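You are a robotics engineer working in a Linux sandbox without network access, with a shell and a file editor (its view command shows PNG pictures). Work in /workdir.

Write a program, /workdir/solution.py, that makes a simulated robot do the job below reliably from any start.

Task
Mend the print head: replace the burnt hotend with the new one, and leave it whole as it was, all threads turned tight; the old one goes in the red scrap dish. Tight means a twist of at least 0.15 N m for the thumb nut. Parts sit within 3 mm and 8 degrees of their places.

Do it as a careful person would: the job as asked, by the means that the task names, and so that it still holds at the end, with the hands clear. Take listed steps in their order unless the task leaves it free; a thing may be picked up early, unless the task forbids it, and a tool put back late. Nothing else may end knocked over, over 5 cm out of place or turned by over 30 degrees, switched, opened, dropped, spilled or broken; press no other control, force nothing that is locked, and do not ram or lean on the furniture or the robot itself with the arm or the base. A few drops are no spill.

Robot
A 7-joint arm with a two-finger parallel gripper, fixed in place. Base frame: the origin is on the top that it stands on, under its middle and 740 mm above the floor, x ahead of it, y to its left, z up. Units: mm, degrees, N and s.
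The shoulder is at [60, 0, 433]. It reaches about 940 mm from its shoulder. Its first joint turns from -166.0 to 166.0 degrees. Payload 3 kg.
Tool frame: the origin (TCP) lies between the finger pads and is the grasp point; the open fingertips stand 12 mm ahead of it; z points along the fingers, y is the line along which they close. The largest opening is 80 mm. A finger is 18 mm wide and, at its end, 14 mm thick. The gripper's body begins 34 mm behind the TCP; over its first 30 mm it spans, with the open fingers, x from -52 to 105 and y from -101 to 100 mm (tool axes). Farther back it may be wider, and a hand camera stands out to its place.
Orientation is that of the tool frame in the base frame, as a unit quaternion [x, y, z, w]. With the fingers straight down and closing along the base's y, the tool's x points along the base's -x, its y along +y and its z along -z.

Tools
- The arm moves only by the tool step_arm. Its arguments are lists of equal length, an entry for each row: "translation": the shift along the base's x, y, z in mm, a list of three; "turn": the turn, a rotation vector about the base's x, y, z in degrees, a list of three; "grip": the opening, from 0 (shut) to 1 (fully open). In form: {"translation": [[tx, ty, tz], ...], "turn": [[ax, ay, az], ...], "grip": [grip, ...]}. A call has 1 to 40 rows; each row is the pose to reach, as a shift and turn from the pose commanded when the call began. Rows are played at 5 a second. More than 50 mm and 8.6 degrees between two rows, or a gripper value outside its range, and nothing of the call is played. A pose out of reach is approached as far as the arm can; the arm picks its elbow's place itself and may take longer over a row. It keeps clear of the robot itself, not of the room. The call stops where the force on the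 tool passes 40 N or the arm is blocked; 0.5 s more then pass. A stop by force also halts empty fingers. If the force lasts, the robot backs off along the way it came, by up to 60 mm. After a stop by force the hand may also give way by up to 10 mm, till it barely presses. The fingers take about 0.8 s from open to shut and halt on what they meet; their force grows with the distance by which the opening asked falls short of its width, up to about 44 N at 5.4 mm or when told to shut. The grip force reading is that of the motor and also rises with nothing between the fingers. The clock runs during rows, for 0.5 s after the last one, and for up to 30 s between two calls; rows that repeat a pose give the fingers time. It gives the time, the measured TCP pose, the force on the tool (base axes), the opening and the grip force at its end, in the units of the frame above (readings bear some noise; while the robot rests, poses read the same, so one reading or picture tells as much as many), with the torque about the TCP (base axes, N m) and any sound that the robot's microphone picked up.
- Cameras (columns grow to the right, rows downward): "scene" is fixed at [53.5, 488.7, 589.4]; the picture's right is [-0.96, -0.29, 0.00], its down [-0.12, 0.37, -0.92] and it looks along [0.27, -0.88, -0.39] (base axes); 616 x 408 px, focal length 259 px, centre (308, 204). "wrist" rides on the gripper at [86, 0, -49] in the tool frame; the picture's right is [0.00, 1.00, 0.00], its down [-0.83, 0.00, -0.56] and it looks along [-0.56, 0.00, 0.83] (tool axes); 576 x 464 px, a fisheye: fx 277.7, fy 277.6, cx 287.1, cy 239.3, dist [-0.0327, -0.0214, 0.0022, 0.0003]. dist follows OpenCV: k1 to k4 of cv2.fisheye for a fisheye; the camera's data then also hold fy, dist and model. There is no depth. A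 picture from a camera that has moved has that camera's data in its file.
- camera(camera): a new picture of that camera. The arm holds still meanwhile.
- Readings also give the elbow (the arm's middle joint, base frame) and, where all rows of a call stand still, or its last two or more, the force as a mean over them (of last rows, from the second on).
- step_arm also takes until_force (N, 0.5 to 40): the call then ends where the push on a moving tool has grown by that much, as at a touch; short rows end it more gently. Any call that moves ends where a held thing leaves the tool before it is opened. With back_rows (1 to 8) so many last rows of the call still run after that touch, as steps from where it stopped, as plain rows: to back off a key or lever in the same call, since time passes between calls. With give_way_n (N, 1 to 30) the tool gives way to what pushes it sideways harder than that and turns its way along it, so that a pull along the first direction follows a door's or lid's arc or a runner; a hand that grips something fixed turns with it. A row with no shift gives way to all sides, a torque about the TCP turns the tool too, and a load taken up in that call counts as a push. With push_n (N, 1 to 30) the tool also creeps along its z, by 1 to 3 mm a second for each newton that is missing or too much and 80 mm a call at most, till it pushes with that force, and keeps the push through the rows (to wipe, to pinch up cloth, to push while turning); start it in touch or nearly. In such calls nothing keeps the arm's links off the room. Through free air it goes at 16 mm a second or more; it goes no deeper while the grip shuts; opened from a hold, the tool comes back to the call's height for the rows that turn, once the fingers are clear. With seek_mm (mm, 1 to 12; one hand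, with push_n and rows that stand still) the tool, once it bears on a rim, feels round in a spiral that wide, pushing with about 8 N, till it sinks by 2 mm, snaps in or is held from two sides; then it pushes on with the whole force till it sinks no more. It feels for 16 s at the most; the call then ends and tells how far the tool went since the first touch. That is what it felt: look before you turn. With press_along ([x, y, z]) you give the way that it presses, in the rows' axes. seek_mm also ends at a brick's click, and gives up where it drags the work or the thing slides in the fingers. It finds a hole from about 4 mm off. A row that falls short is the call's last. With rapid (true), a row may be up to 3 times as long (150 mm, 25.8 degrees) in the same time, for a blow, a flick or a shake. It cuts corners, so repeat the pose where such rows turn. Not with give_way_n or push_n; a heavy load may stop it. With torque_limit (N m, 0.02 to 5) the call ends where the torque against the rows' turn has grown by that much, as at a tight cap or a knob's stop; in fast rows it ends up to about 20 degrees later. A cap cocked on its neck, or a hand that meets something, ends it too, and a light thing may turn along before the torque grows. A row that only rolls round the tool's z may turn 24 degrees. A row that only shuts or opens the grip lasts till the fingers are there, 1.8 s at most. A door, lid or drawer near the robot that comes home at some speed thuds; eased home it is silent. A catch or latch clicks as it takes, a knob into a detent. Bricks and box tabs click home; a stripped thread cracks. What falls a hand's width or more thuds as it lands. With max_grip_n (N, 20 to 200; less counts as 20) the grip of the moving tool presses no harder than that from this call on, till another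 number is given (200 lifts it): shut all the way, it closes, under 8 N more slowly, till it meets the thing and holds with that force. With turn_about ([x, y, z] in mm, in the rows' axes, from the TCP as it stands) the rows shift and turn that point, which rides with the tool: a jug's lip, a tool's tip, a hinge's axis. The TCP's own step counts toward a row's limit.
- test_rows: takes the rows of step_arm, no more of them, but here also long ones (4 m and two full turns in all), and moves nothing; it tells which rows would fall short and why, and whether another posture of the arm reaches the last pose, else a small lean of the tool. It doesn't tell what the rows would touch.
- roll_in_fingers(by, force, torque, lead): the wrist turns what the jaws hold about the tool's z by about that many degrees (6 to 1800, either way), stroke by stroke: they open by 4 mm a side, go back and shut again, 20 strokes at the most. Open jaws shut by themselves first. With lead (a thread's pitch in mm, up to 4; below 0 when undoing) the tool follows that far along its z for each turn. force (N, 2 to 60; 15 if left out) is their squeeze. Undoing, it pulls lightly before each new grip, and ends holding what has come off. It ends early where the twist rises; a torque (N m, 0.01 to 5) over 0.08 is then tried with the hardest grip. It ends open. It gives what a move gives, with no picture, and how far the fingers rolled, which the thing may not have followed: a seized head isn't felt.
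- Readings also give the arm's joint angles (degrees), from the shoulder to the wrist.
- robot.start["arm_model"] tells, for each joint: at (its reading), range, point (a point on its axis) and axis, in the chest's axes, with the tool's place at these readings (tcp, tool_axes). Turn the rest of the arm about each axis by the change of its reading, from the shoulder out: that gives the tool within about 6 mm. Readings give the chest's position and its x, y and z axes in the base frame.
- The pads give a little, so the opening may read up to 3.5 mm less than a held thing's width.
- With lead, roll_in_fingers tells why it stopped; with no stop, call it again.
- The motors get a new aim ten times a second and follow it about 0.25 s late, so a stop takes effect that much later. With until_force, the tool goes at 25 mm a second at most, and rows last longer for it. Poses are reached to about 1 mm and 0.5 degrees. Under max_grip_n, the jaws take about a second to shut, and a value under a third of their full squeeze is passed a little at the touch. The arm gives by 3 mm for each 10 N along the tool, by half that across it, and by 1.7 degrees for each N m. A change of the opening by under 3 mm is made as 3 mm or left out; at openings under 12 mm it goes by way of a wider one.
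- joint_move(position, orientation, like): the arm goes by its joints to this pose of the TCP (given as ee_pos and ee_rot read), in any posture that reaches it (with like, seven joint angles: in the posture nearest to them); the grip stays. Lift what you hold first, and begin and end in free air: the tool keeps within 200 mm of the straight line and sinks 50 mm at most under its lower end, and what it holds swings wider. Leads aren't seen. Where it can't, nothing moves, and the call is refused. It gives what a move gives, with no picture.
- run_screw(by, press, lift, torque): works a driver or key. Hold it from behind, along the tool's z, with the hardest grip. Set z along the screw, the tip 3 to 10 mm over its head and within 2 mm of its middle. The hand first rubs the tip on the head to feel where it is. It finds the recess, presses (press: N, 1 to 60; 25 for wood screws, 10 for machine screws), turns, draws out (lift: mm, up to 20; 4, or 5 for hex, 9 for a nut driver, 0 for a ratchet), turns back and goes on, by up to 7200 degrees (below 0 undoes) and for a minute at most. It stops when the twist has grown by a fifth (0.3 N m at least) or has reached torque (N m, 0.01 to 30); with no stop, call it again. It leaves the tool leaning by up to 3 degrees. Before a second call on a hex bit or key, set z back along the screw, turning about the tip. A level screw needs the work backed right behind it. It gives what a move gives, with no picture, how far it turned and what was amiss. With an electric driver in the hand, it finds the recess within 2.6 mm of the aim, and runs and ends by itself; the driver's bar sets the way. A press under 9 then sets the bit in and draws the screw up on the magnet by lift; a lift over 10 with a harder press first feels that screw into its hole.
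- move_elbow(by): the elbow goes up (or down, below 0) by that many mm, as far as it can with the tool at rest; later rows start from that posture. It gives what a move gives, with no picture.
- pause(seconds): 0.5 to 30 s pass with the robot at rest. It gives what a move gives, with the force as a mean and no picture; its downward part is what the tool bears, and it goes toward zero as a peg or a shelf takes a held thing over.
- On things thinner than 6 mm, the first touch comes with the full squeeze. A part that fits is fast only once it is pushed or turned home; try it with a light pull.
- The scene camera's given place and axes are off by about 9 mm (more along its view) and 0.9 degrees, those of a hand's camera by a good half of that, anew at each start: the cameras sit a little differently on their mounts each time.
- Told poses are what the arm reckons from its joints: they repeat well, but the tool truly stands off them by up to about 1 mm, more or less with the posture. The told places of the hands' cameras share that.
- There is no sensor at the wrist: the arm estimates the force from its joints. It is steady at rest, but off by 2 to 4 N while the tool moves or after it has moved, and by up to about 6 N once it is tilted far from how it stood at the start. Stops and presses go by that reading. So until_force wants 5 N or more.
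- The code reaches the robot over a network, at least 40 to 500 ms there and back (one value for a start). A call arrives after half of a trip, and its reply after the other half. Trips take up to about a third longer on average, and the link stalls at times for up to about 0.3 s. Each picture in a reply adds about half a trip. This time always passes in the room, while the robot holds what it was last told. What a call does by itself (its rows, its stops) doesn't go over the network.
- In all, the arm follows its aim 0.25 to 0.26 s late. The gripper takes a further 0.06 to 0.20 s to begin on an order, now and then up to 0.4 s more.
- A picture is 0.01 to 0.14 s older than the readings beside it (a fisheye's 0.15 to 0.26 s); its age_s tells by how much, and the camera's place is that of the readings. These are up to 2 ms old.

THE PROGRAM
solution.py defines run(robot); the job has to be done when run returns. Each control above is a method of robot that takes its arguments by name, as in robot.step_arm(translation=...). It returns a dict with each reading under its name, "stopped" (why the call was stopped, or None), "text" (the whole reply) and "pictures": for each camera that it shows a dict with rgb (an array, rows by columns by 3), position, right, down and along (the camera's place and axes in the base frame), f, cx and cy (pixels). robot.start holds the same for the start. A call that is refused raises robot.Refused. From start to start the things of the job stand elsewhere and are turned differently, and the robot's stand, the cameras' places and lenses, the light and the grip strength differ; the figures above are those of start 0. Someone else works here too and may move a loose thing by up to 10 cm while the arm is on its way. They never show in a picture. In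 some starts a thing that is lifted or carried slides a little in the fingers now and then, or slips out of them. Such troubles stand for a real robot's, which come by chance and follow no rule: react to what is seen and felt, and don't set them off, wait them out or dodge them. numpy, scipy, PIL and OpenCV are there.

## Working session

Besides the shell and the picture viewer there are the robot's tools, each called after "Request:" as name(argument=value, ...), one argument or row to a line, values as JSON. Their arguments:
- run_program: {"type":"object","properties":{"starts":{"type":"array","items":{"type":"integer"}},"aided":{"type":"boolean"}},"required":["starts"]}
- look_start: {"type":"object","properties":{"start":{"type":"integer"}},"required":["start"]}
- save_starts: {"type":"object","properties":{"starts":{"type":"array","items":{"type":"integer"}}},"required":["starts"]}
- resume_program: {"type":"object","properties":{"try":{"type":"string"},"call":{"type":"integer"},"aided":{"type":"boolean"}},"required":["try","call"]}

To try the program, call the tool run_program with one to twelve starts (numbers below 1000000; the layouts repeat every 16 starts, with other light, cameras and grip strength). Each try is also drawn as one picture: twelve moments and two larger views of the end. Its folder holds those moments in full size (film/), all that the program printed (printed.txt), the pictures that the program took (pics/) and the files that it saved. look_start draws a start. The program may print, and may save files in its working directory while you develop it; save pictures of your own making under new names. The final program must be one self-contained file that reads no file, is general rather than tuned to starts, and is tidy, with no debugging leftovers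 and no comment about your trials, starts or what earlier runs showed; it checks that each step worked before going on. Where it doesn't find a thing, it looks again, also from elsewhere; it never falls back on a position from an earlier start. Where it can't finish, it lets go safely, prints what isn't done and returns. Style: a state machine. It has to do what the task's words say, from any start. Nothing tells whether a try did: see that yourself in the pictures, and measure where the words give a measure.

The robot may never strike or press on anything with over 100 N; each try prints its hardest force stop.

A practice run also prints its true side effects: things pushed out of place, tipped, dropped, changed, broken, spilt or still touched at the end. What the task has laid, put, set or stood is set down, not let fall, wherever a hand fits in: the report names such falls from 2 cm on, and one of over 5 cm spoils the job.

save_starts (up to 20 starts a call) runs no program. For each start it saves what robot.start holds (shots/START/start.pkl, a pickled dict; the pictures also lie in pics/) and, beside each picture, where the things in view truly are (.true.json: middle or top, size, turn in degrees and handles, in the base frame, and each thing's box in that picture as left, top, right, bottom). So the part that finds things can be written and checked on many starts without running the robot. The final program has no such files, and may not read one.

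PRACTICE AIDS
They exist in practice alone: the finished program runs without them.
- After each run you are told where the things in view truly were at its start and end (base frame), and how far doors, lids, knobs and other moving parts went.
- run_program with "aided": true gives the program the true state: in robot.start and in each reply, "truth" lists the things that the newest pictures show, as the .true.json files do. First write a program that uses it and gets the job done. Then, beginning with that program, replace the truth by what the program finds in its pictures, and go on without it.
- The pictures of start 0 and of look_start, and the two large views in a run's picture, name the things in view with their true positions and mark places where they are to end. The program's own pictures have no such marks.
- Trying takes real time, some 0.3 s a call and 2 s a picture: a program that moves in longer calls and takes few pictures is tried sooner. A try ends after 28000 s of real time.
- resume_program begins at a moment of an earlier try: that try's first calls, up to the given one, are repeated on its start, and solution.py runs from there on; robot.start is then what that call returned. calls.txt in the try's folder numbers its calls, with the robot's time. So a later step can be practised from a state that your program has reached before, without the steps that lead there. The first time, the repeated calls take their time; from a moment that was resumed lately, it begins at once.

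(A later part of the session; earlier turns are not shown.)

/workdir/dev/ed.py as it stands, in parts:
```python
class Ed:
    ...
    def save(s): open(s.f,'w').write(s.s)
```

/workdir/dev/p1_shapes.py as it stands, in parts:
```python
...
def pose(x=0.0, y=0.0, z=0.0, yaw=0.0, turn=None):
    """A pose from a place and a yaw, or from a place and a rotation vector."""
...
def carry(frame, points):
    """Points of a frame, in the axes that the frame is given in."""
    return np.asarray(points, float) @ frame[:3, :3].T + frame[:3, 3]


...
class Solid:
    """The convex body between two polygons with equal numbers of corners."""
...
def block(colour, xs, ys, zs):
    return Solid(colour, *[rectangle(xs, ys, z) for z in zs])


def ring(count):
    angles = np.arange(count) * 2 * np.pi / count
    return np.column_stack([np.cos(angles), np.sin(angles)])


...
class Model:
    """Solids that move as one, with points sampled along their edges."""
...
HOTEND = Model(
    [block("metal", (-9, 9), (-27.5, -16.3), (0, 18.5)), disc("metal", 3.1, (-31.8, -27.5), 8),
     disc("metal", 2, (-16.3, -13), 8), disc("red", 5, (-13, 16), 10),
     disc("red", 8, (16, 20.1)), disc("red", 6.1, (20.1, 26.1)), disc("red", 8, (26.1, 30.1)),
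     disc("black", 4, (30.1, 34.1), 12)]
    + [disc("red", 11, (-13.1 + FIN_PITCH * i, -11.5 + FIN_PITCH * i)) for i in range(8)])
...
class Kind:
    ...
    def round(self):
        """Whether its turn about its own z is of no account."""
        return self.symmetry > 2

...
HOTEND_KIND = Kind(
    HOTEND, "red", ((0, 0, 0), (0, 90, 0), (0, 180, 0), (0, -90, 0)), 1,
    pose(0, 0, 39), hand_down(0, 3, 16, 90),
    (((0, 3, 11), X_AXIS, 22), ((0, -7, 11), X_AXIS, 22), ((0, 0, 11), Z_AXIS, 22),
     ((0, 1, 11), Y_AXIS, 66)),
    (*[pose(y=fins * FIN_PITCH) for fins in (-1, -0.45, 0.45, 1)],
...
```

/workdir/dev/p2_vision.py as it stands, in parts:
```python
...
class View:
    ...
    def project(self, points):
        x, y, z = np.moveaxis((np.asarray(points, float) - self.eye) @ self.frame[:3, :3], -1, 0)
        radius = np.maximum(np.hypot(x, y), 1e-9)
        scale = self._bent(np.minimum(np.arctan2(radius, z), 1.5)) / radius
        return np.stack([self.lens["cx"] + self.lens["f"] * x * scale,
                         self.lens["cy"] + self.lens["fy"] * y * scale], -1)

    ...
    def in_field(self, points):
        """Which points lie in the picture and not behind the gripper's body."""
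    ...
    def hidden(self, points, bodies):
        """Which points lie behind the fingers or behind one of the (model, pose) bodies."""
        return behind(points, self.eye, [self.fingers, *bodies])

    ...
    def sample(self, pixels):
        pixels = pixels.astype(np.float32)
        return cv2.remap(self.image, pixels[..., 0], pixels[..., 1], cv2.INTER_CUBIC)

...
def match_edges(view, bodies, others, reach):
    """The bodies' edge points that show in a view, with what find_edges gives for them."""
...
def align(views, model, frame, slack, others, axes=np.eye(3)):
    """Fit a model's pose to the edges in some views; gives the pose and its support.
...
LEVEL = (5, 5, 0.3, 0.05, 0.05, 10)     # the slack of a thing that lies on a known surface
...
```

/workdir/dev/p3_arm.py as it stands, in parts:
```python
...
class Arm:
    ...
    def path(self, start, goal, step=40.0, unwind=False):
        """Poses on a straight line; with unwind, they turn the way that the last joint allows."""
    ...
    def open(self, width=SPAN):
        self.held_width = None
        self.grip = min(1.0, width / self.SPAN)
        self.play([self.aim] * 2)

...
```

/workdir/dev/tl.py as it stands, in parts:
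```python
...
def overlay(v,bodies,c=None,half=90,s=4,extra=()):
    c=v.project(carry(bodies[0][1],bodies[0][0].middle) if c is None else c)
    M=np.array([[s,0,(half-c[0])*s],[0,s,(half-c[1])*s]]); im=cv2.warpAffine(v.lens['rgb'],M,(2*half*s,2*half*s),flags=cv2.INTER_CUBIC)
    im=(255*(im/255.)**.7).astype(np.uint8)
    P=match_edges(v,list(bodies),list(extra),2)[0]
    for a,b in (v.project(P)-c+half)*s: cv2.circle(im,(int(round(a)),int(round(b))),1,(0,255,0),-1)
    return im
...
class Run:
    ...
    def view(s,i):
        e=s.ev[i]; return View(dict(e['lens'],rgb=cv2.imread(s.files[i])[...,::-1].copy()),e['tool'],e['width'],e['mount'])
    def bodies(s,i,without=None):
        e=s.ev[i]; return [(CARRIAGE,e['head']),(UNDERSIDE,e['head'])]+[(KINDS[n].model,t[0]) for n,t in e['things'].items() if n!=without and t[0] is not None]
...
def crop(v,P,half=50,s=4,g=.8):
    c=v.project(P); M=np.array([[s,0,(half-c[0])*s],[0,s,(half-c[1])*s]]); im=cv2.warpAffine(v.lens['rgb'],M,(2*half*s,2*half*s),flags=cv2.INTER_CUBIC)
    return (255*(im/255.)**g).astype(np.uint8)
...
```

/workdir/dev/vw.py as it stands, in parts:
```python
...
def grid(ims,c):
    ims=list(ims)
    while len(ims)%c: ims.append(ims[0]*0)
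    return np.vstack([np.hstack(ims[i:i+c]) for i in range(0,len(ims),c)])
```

View /workdir/view/a.png

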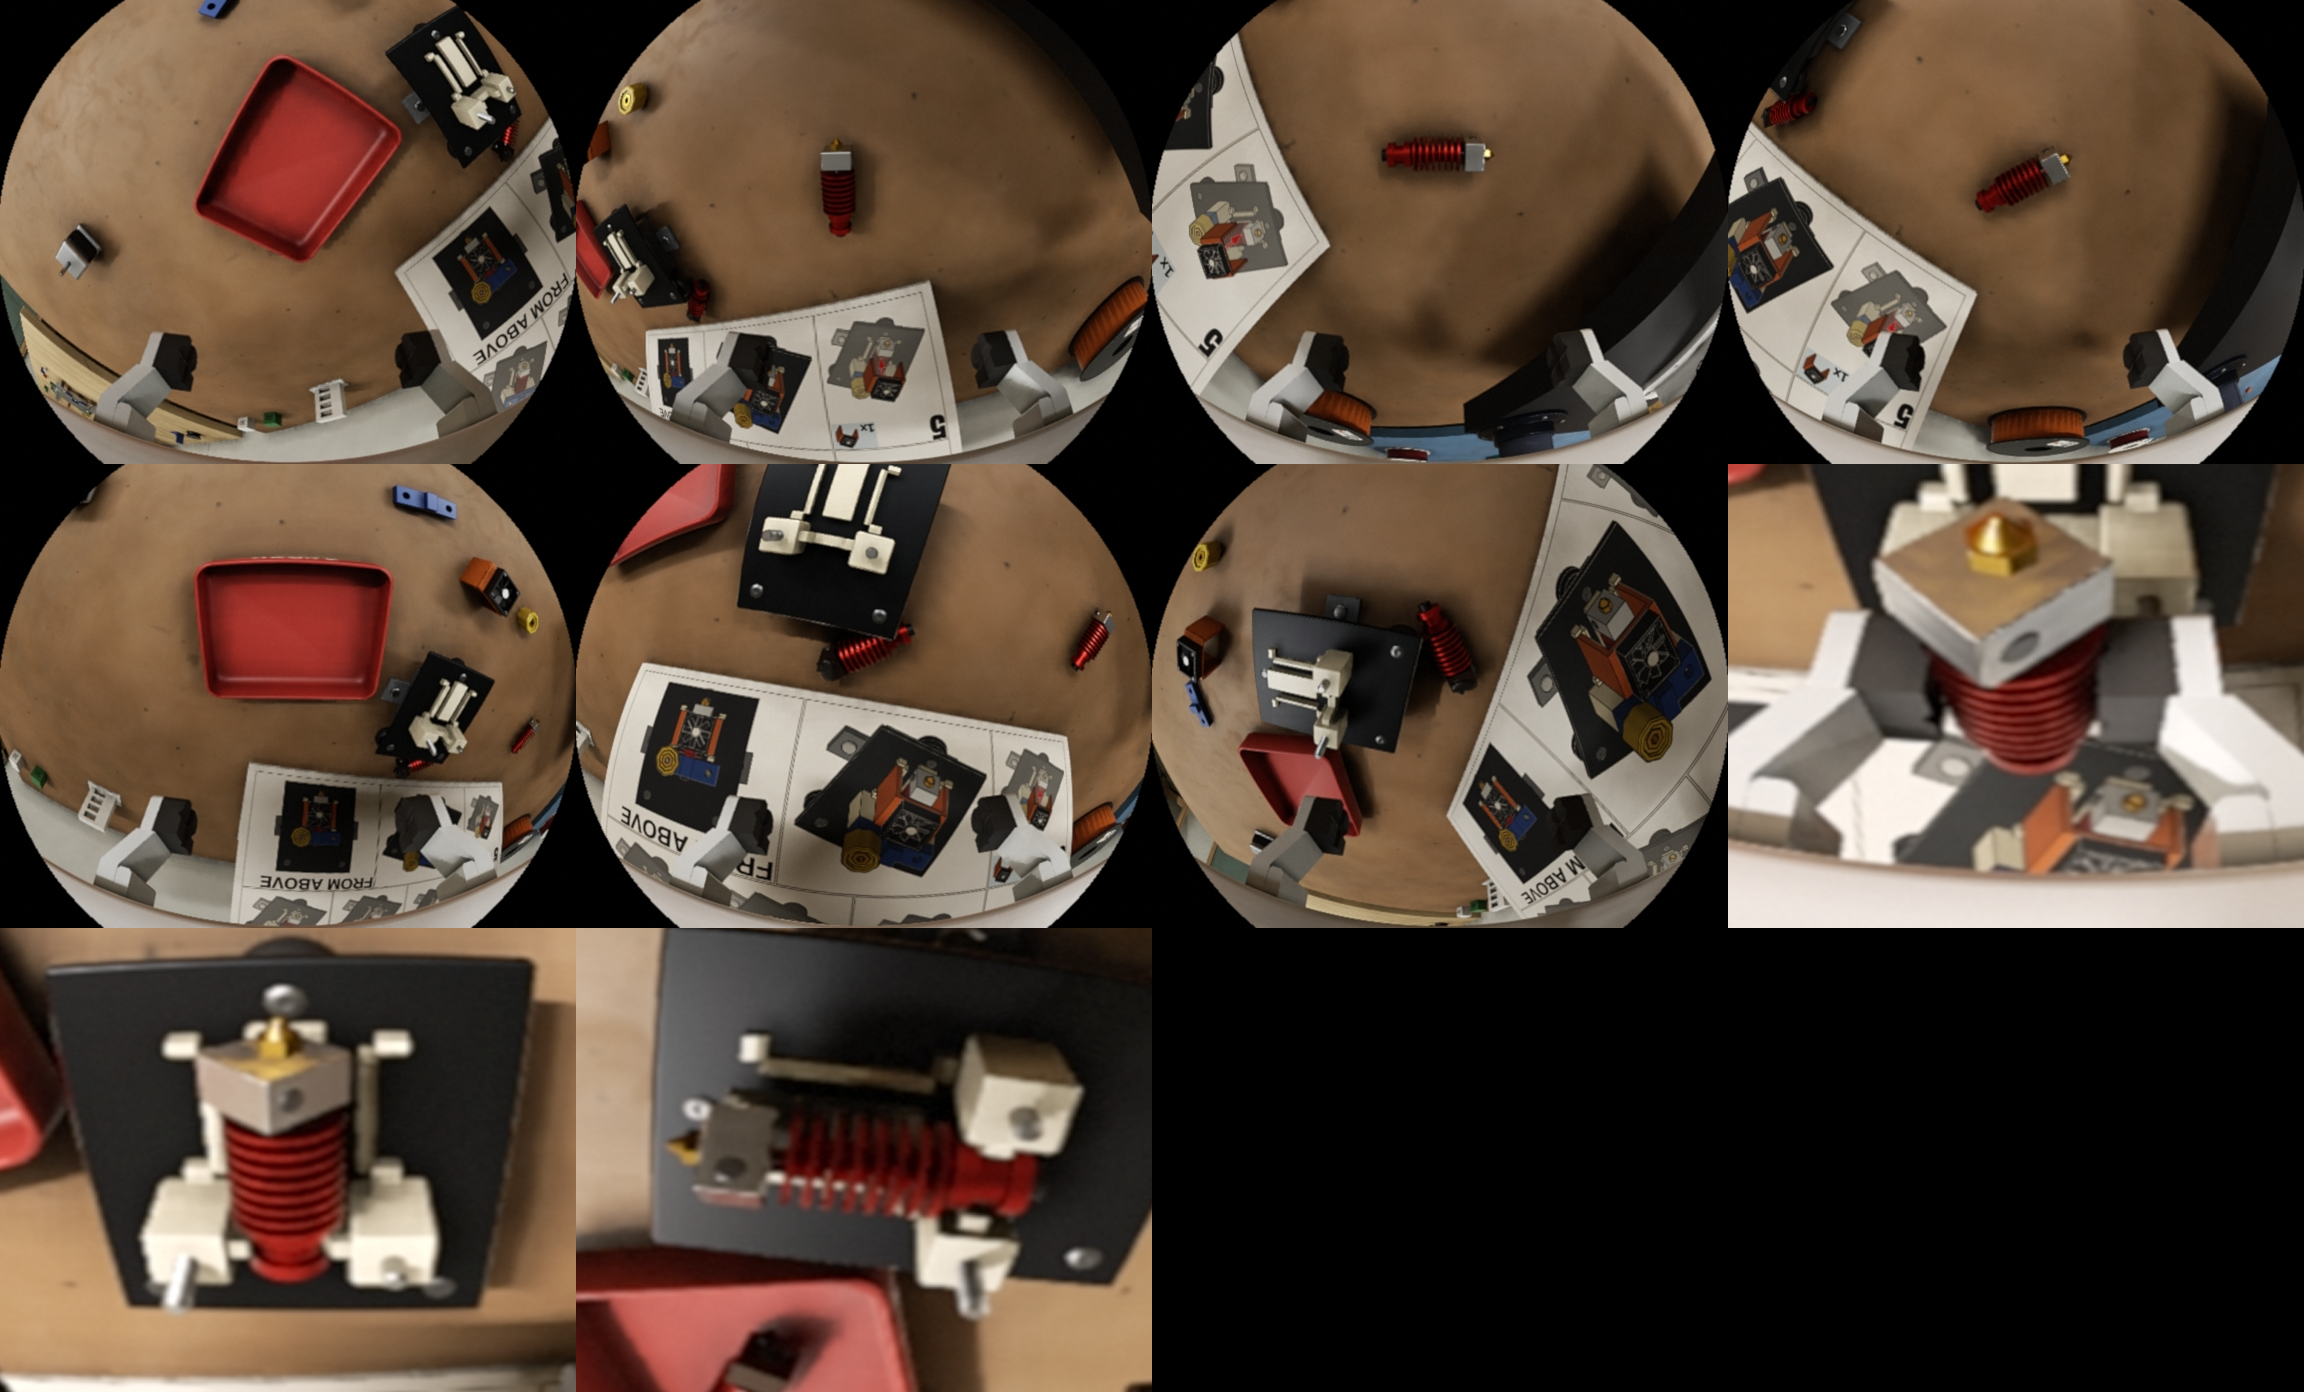

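```bash
cd /workdir/runs; for d in 026* 027* 028* 029*; do echo "== $d  grips $(grep -c gripped $d/log.txt)"; python3 - $d <<'E'
import sys,re
L=open(sys.argv[1]+'/log.txt').read().split('\n')
for i,l in enumerate(L):
    if l.startswith('TROUBLE') and 'slipped out' in l and 'test' not in l:
        st=[x for x in L[:i] if x and x[0].islower()][-1]
        calls=[x for x in L[:i] if x.startswith('        .')][-2:]
        nxt=[x for x in L[i:] if x.startswith('    sight') and 'dish' not in x and 'NONE' not in x[:32] and 'UNSURE' not in x[:110]][:1]
        print('  ',st); 
        for c in calls: print('      ',re.sub(r'J3.*F \[[^\]]*\]','',re.sub(' +',' ',c))[:130])
        print('      ->',re.sub(' +',' ',nxt[0])[:90] if nxt else None)
E
done
```

```text
== 026_start0  grips 8
== 026_start1  grips 11
== 026_start2  grips 9
== 026_start4  grips 4
== 027_start1  grips 9
== 027_start10  grips 11
   lift thumb nut call 205 t 489.7
        . 206 491.7 [ -80.3 -120.7 38.4] yaw 15  w 23.6 
        . 207 493.4 [ -79.9 -120.9 129.8] yaw 15  w 0.0 stopped in row 5: the held thing left the tool; the commanded pose is now the mea
      ->  sight thumb nut [ -78.21 -120.52 -0.49 0.01 0. -37.46] 0.69 0.9 
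== 027_start3  grips 9
== 027_start4  grips 4
== 027_start5  grips 9
== 027_start6  grips 4
== 027_start8  grips 8
== 027_start9  grips 8
== 028_start10  grips 6
   park thumb nut call 54 t 263.2
        . 55 268.1 [-48.8 -74.9 129.8] yaw -244  w 22.8 
        . 56 269.6 [-63.5 -95.1 129.9] yaw 83  w 0.0 stopped in row 5: the held thing left the tool; the commanded pose is now the measur
      ->  sight thumb nut [-64.33 62.66 -0.25 0.01 0. -58.39] 0.54 0.9 | askew [ -64.53 65.75 18.95
== 028_start11  grips 9
== 028_start12  grips 8
== 028_start13  grips 9
== 028_start15  grips 10
   park thumb nut call 54 t 257.1
        . 56 264.5 [ 80. -120.5 130. ] yaw 30  w 22.4 
        . 58 266.5 [ 79.5 -120.4 109.2] yaw 30  w 0.0 stopped in row 1: the held thing left the tool; the commanded pose is now the measu
      ->  sight thumb nut [ 78.66 -120.67 0.33 0.01 0. -43.57] 0.62 0.91 | askew [ 78.75 -120.97 22
   lift new hotend call 113 t 379.0
        . 114 381.0 [-238.7 80.9 36.7] yaw 69  w 20.6 
        . 115 382.6 [-239.4 80.7 130.1] yaw 69  w 0.0 stopped in row 5: the held thing left the tool; the commanded pose is now the measu
      ->  sight new hotend [-100.61 15.17 -0. 0. -0.01 159.31] 0.63 0.77 | askew [-207.26 195.09 54
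== 028_start16  grips 9
   park thumb nut call 54 t 259.2
        . 56 266.6 [ 80.5 -119.7 131.1] yaw 30  w 22.7 
        . 58 270.9 [ 79.4 -120. 56.3] yaw 30  w 0.0 stopped in row 2: the held thing left the tool; the commanded pose is now the measure
      ->  sight thumb nut [ 81.93 -119.44 0.06 0.01 -0. 0.7 ] 0.77 0.88 | askew [ 81.79 -119.56 21.
== 028_start4  grips 9
   park thumb nut call 54 t 252.3
        . 54 252.3 [ 19.4 23.3 129.4] yaw -113  w 22.7 
        . 55 257.0 [ -70.4 -106.5 129.5] yaw -255  w 0.0 stopped in row 19: the held thing left the tool; the commanded pose is now the m
      ->  sight thumb nut [ -40.63 -125.83 -1.69 0.02 -0. -24.11] 0.67 0.86 | askew [ -40.56 -126.2
== 028_start6  grips 10
   park fan duct call 28 t 44.8
        . 29 46.9 [ -0.1 -119.8 129.6] yaw 90  w 41.0 
        . 31 48.8 [ 0. -120.2 110.6] yaw 90  w 11.2 stopped in row 1: the held thing left the tool; the commanded pose is now the measure
      ->  sight fan duct [ -48.17 -283.73 15.12 78.51 52.39 52.39] 0.42 0.76 | askew [ -85.82 -35.4
   lift fan duct call 275 t 798.0
        . 276 800.1 [ -2. -114.6 35.8] yaw 75  w 41.0 
        . 277 801.8 [ -2.2 -115.1 129.9] yaw 75  w 24.4 stopped in row 5: the held thing left the tool; the commanded pose is now the mea
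      ->  sight fan duct [ 23.96 -130.02 41.78 56.49 170.9 -0.01] 0.28 0.6 | askew [ 27.82 -130.59 
== 029_start10  grips 5
   lift burnt hotend call 120 t 382.4
        . 121 384.2 [-7.3 -2.6 73.9] yaw 74  w 67.2 
        . 122 385.7 [ -7.5 -2.8 130. ] yaw 74  w 44.8 stopped in row 4: the held thing left the tool; the commanded pose is now the measu
      ->  sight burnt hotend [-123.69 -15.87 0.54 0.01 -0. 25.18] 0.69 0.74 | askew [-126.13 -17.31
== 029_start13  grips 5
== 029_start4  grips 10
== 029_start6  grips 12
```

```bash
cd /workdir/dev; cat > /tmp/a.py <<'E'
exec(open('/workdir/dev/tl.py').read())
ims=[]
for name in ('026_start0','027_start3','028_start12','028_start13','028_start15','028_start11'):
    r=Run(name)
    ii=[i for i,e in enumerate(r.ev) if e['part']=='new hotend']
    a=[i for i in ii if r.ev[i]['state']=='insert'][-1]; b=[i for i in ii if r.ev[i]['state']=='pick_up'][-1]; c=[i for i in ii if r.ev[i]['state']=='verify'][-2:]
    e=r.ev[a]; v=r.view(a); f=e['tool']@e['hold']
    ims.append(crop(v,carry(f,(0,-22,12)),100,2,1))
    e=r.ev[b]; ims.append(crop(r.view(b),carry(e['things']['new hotend'][0],(0,-22,12)),50,4,1))
    ims.append(crop(r.view(c[1]),carry(e['head'],(0,-22,51)),50,4,1))
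    d=[i for i,e in enumerate(r.ev) if e['part']=='burnt hotend' and e['state']=='locate'][0]
    ims.append(crop(r.view(d),r.ev[d]['things']['scrap dish'][0][:3,3],100,2,1))
save('a',grid(ims,4))
E
python /tmp/a.py
```

```text
Traceback (most recent call last):
  File "/tmp/a.py", line 11, in <module>
    d=[i for i,e in enumerate(r.ev) if e['part']=='burnt hotend' and e['state']=='locate'][0]
      ~~~~~~~~~~~~~~~~~~~~~~~~~~~~~~~~~~~~~~~~~~~~~~~~~~~~~~~~~~~~~~~~~~~~~~~~~~~~~~~~~~~~^^^
IndexError: list index out of range
```

View /workdir/view/a.png

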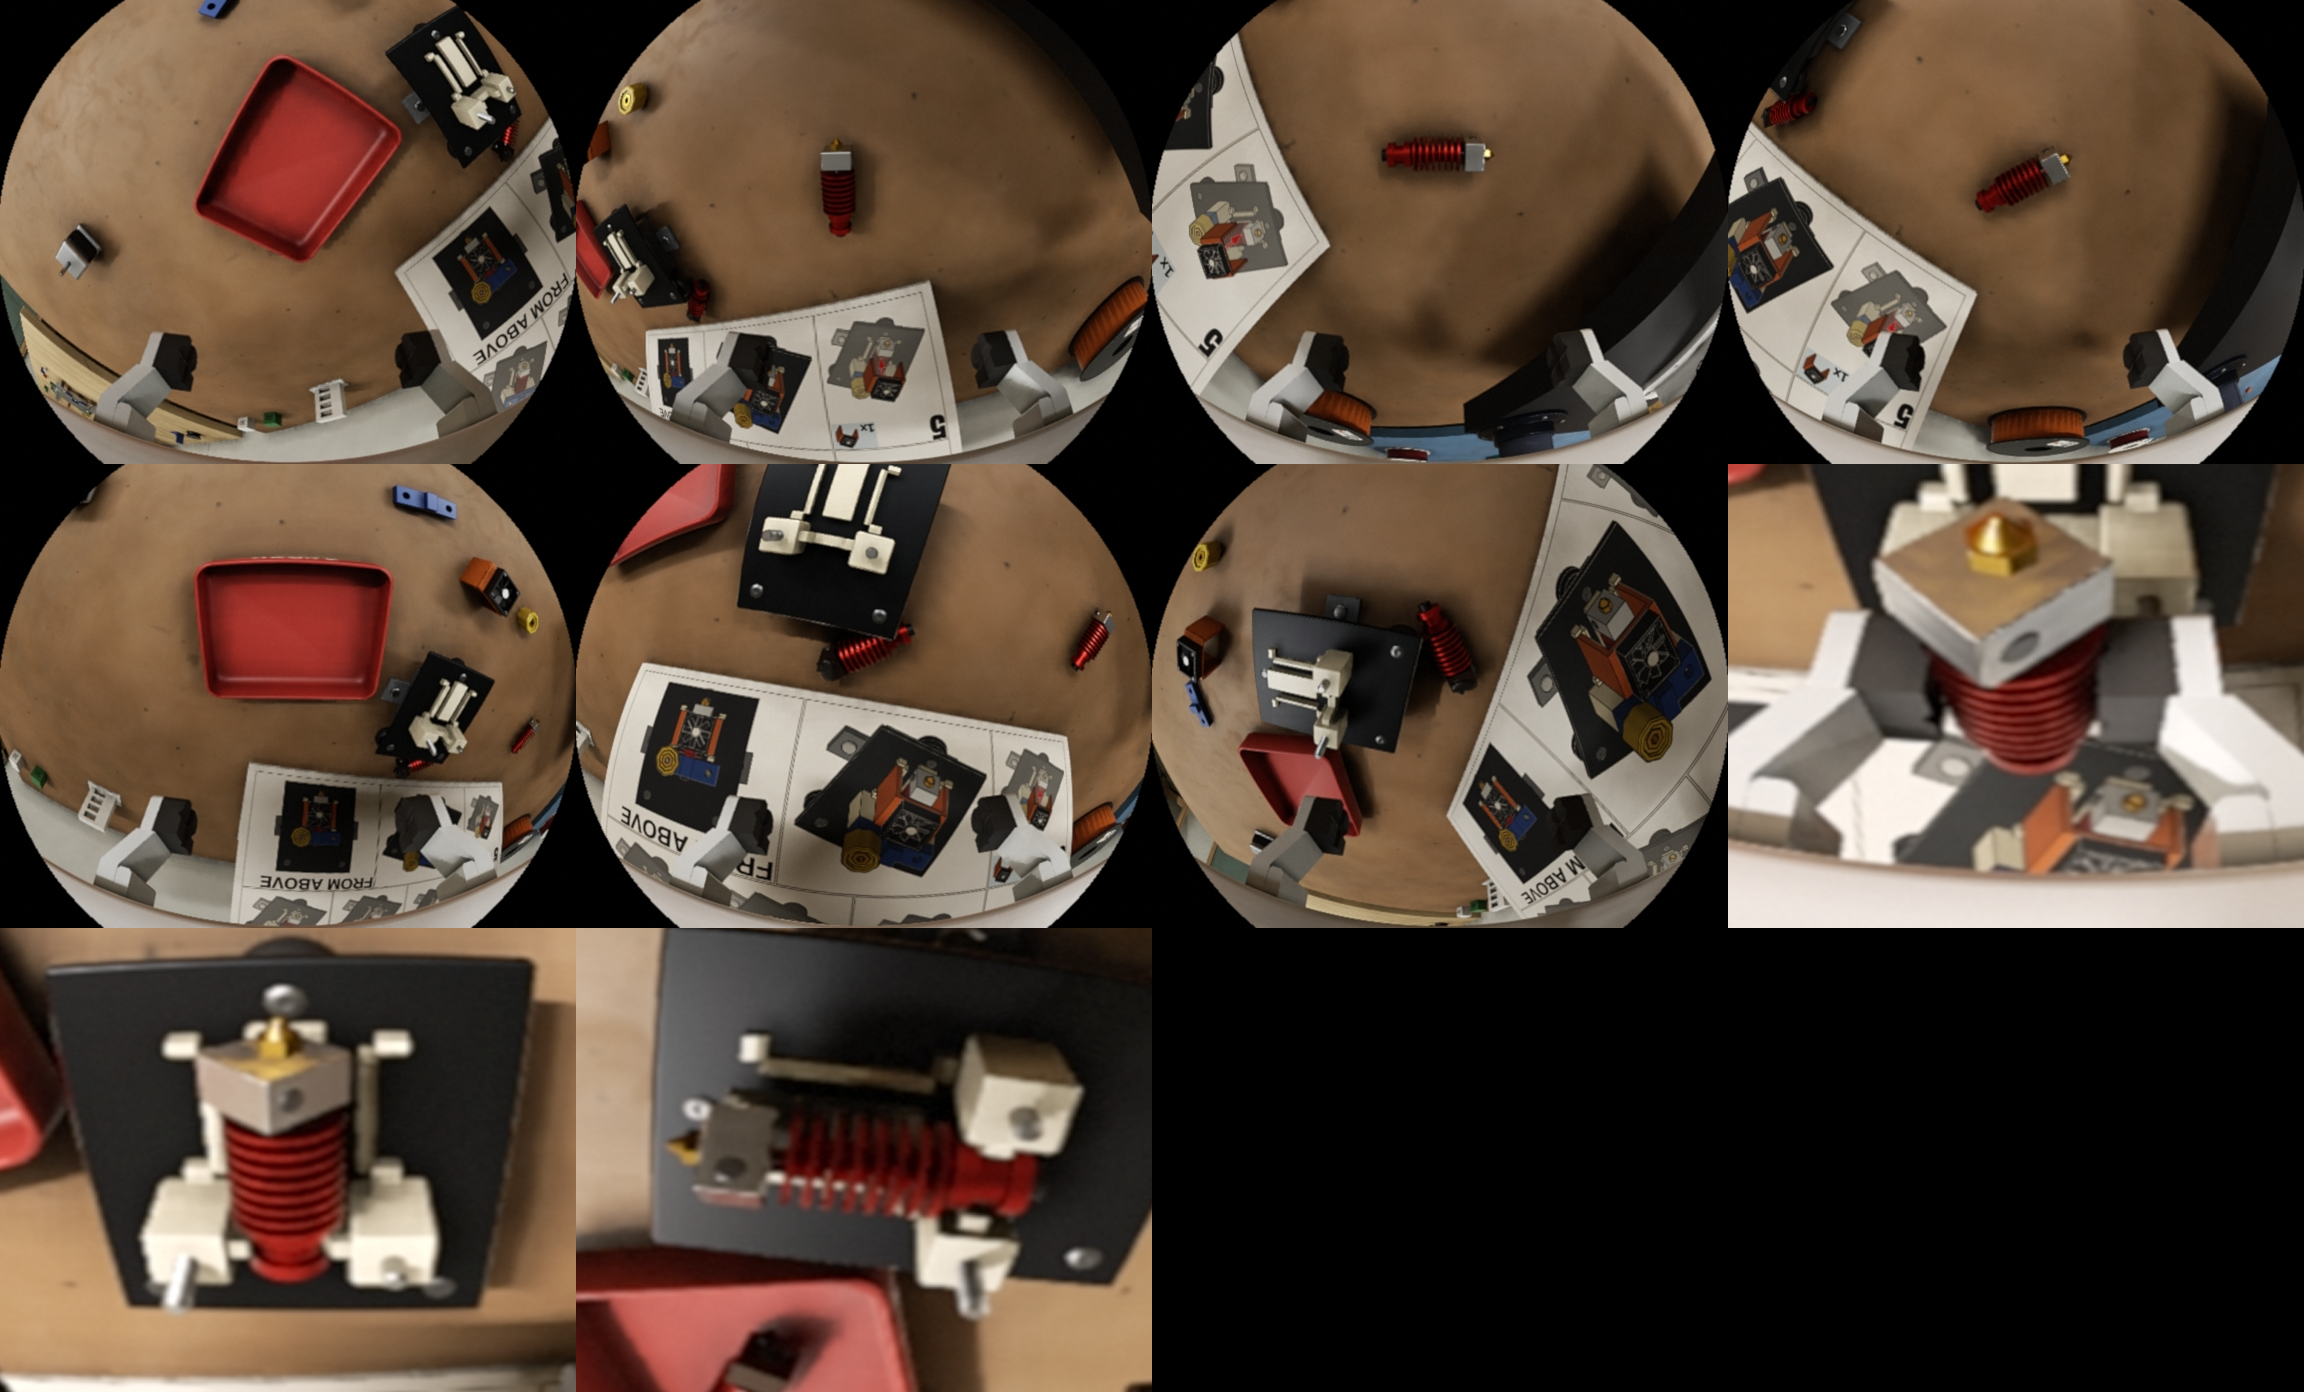

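```bash
cd /workdir/dev; cat > /tmp/a.py <<'E'
exec(open('/workdir/dev/tl.py').read())
ims=[]
for name in ('028_start12','028_start13','028_start15','028_start11'):
    r=Run(name)
    ii=[i for i,e in enumerate(r.ev) if e['part']=='new hotend']
    a=[i for i in ii if r.ev[i]['state']=='insert'][-1]; b=[i for i in ii if r.ev[i]['state']=='pick_up'][-1]; c=[i for i in ii if r.ev[i]['state']=='verify'][-2:]
    e=r.ev[a]; v=r.view(a); f=e['tool']@e['hold']
    ims.append(crop(v,carry(f,(0,-22,12)),75,2,1))
    e=r.ev[b]; ims.append(crop(r.view(b),carry(e['things']['new hotend'][0],(0,-22,12)),50,3,1))
    ims.append(crop(r.view(c[1]),carry(e['head'],(0,-22,51)),50,3,1))
    d=[i for i,e in enumerate(r.ev) if e['state']=='inspect'][0]
    ims.append(crop(r.view(d),r.ev[d]['things']['scrap dish'][0][:3,3],75,2,1))
save('a',grid(ims,4))
E
python /tmp/a.py && echo ok
```

```text
ok
```

View /workdir/view/a.png

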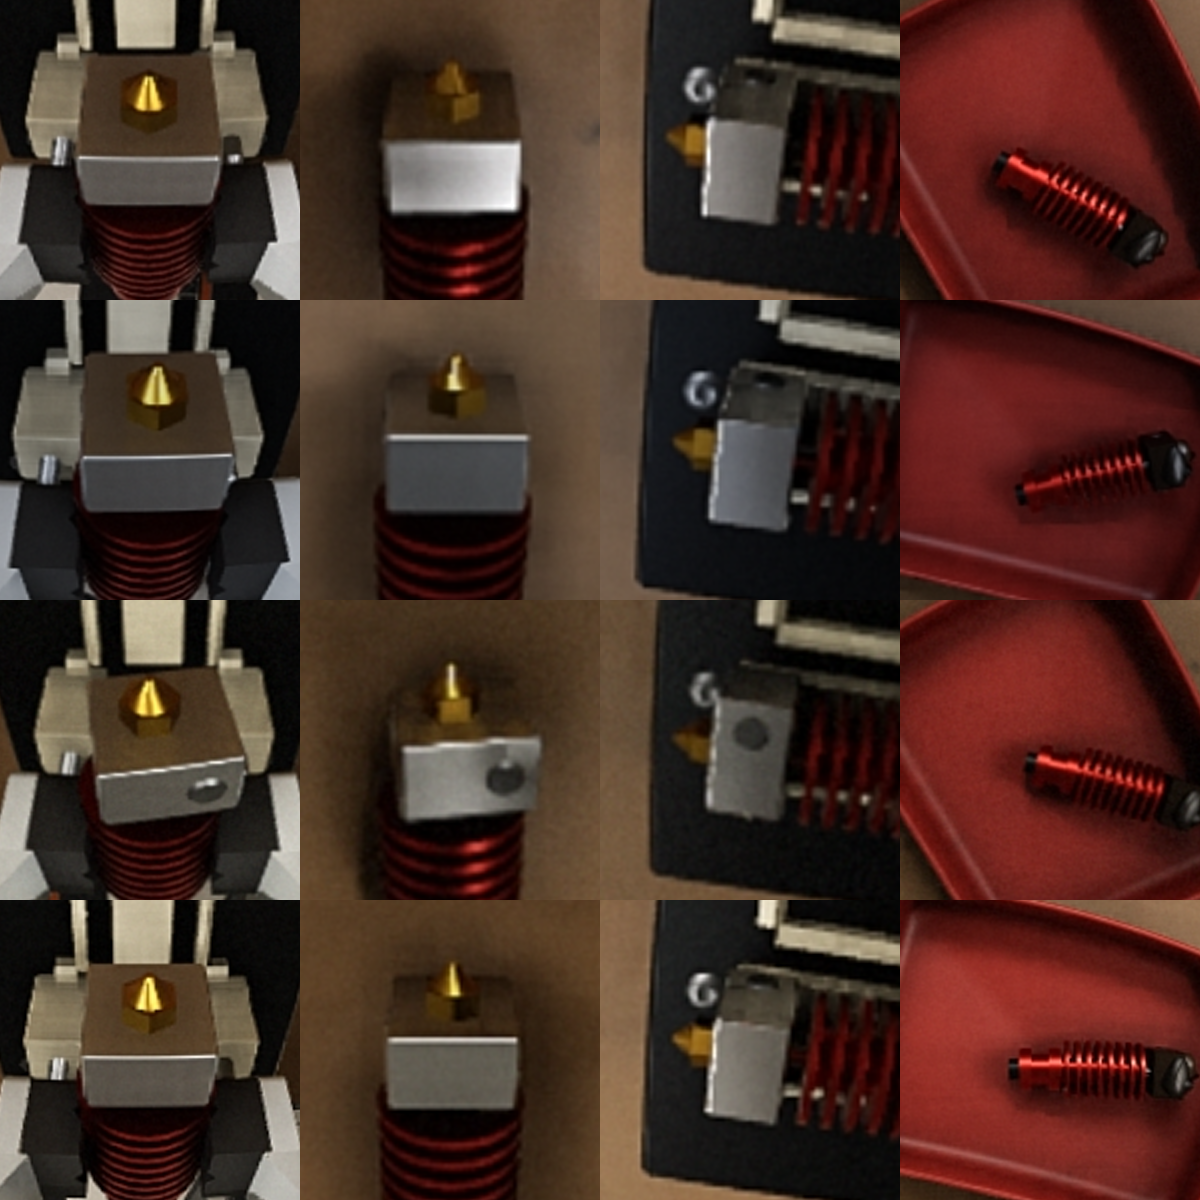

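```bash
cd /workdir/dev; cat > /tmp/a.py <<'E'
exec(open('/workdir/dev/tl.py').read())
def heater(z0=0,z1=18.5,cz=4.6,cr=2.7,cy=-21.9,cx=9.6,hw=9):
    o=ring(12)*cr+(cy,cz)
    return Model([block("metal", (-hw, hw), (-27.5, -16.3), (z0, z1)), Solid("metal",*[[(x,y,z) for y,z in o] for x in (-cx,cx)],round_side=True)],spacing=1.0)
H=heater()
REST=Model(HOTEND.solids[1:])
def rolled(f,a): return f@pose(z=11,turn=(0,a,0))@pose(z=-11)
def score(v,f,others,reach=3):
    p,o,w,s=match_edges(v,[(H,f)],[(REST,f)]+others,reach)
    return np.sum(w*np.exp(-(o/(reach/2.2))**2))/max(len(o),20)
ims=[]
for name,st in (('028_start12','insert'),('028_start15','insert'),('028_start15','pick_up'),('029_start6','insert'),('029_start6','pick_up'),('029_start4','pick_up')):
    r=Run(name)
    ii=[i for i,e in enumerate(r.ev) if e['part']=='new hotend' and e['state']==st]
    a=ii[-1] if name!='029_start4' else 28; e=r.ev[a]; v=r.view(a); f=e['tool']@e['hold'] if st=='insert' else e['things']['new hotend'][0]
    others=r.bodies(a,'new hotend')[:2]
    f,s=align([v],HOTEND,f,(2,2,.5,1,1,2) if st=='insert' else LEVEL,others)
    A=np.arange(0,360,6); S=np.array([score(v,rolled(f,x),others) for x in A])
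    pk=[i for i in np.argsort(-S) if S[i]>=S[i-1] and S[i]>=S[(i+1)%len(A)]][:4]
    print(name,st,[(int(A[i]),round(S[i],2)) for i in pk])
    ims.append(overlay(v,[(H,rolled(f,A[pk[0]])),(REST,f)],carry(f,(0,-22,11)),half=66 if st=='insert' else 50,s=6 if st=='insert' else 8)[:792,:792])
save('a',cv2.resize(grid(ims,3),None,fx=.6,fy=.6,interpolation=cv2.INTER_AREA))
E
python /tmp/a.py && echo ok
```

```text
028_start12 insert [(0, np.float64(0.71)), (180, np.float64(0.35)), (204, np.float64(0.24)), (126, np.float64(0.23))]
028_start15 insert [(84, np.float64(0.59)), (6, np.float64(0.35)), (264, np.float64(0.34)), (162, np.float64(0.29))]
028_start15 pick_up [(78, np.float64(0.42)), (264, np.float64(0.3)), (108, np.float64(0.27)), (162, np.float64(0.26))]
029_start6 insert [(234, np.float64(0.38)), (216, np.float64(0.37)), (90, np.float64(0.3)), (294, np.float64(0.29))]
029_start6 pick_up [(222, np.float64(0.53)), (144, np.float64(0.3)), (42, np.float64(0.28)), (324, np.float64(0.27))]
029_start4 pick_up [(282, np.float64(0.64)), (354, np.float64(0.38)), (18, np.float64(0.37)), (96, np.float64(0.37))]
ok
```

View /workdir/view/a.png

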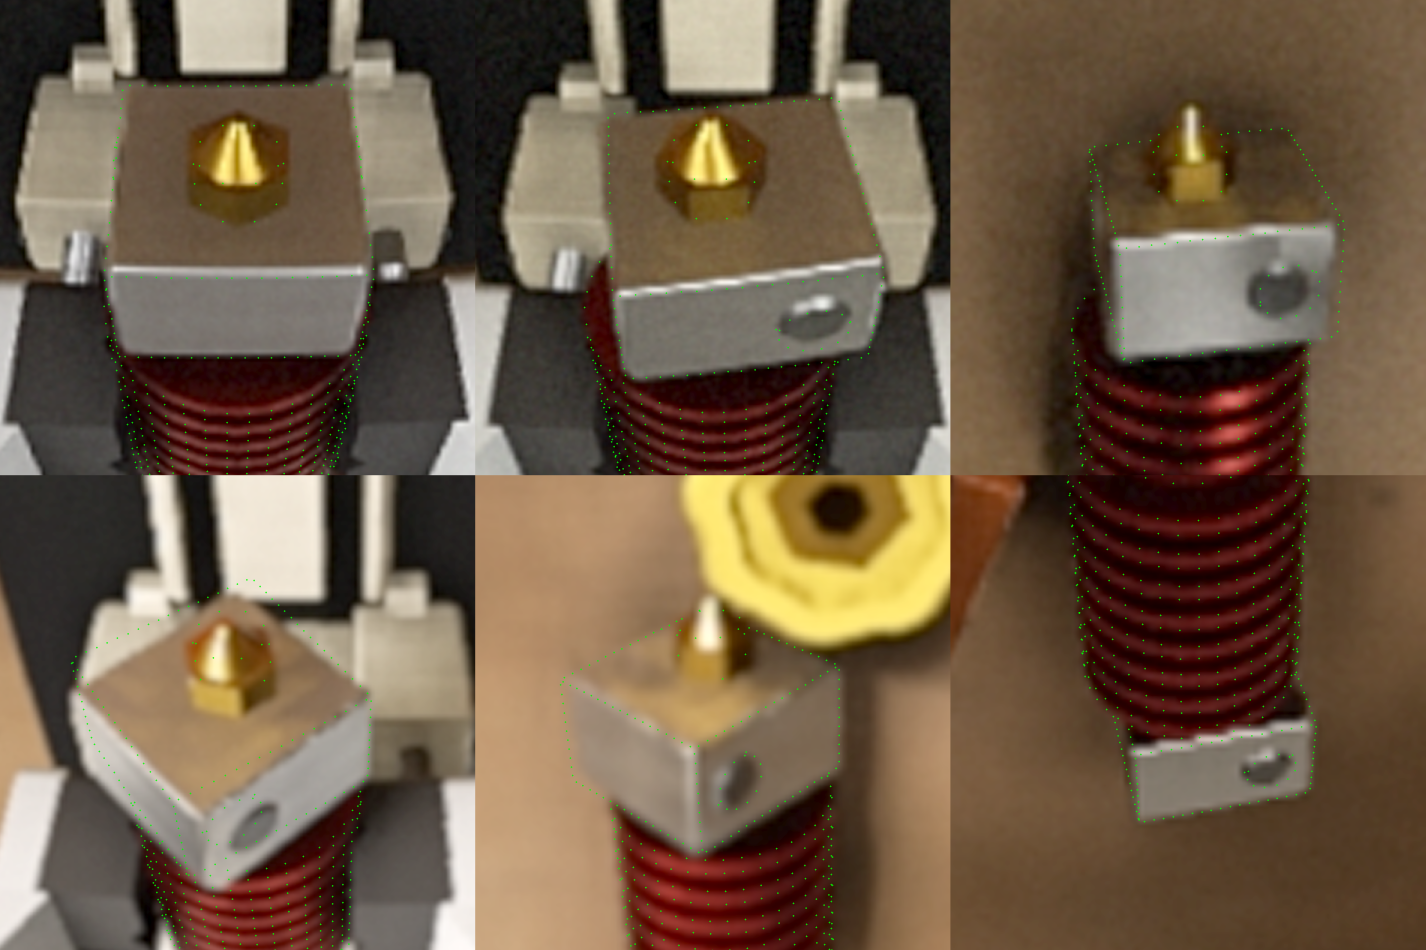

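```bash
cd /workdir/dev; cat > /tmp/a.py <<'E'
exec(open('/workdir/dev/tl.py').read())
B=Model(HOTEND.solids[:1]); REST=Model(HOTEND.solids[1:])
G=np.array([(x,y,z) for x in (-5,-2.5,0,2.5,5) for y in (-25,-22,-19) for z in (6,9,12)],float)
def br(v,f,others):
    p=carry(f,G); p=p[v.in_field(p)&~v.hidden(p,[(REST,f)]+others)]
    if len(p)<10: return None
    s=v.sample(v.project(p)[None])[0]
    return np.percentile(s[:,1],[25,50,75]).round()
out={'new hotend':[], 'burnt hotend':[]}
for d in sorted(glob.glob('/workdir/runs/02[789]*')):
    r=Run(os.path.basename(d))
    for i,e in enumerate(r.ev[:-1]):
        n=r.ev[i+1]
        for name in out:
            if name=='new hotend' and e['state'] in('pick_up',) and e['part']==name and n['part']==name and n['state']=='pick_up' and '029' not in d: f=n['things'][name][0]
            elif name=='new hotend' and e['state']=='verify' and e['part']==name: f=e['head']@HOTEND_KIND.seat
            elif name=='burnt hotend' and e['state']=='pick_up' and e['part']==name and n['state']=='pick_up': f=n['things'][name][0]
            elif name=='burnt hotend' and e['state']=='discard' and e['hold'] is not None and n['state']!='discard': f=e['tool']@e['hold']
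            elif name=='burnt hotend' and e['state']=='measure_head' and n['state']!='measure_head': f=n['head']@HOTEND_KIND.seat; 
            else: continue
            v=r.view(i)
            if e['state']=='measure_head': v.frame=v.told@n['mount']
            b=br(v,f,[])
            if b is not None: out[name].append((b,os.path.basename(d),i,e['state']))
for k,l in out.items():
    l.sort(key=lambda t:t[0][1]*(1 if k[0]=='n' else -1)); print(k,len(l))
    for t in l[:10]: print('  ',*t)
E
python /tmp/a.py && echo ok
```

```text
new hotend 62
   [42. 44. 46.] 029_start6 49 verify
   [64. 66. 84.] 028_start16 31 verify
   [72. 74. 76.] 027_start1 17 pick_up
   [72. 76. 84.] 028_start4 16 pick_up
   [ 48.  87. 105.] 028_start15 23 pick_up
   [87. 89. 91.] 028_start4 19 pick_up
   [88. 92. 93.] 029_start4 72 verify
   [ 67.  94. 109.] 029_start6 48 verify
   [ 92.  95. 118.] 028_start16 27 pick_up
   [ 93.  97. 101.] 027_start4 18 pick_up
burnt hotend 43
   [19. 37. 39.] 029_start6 20 pick_up
   [13. 32. 57.] 027_start9 13 discard
   [13. 27. 45.] 027_start5 13 discard
   [16. 24. 30.] 029_start6 15 pick_up
   [ 8. 22. 28.] 027_start1 5 measure_head
   [11. 21. 54.] 028_start10 14 discard
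   [14. 20. 44.] 027_start10 14 discard
   [11. 20. 61.] 027_start8 14 discard
   [10. 20. 34.] 028_start13 13 discard
   [12. 19. 37.] 028_start6 15 discard
ok
```

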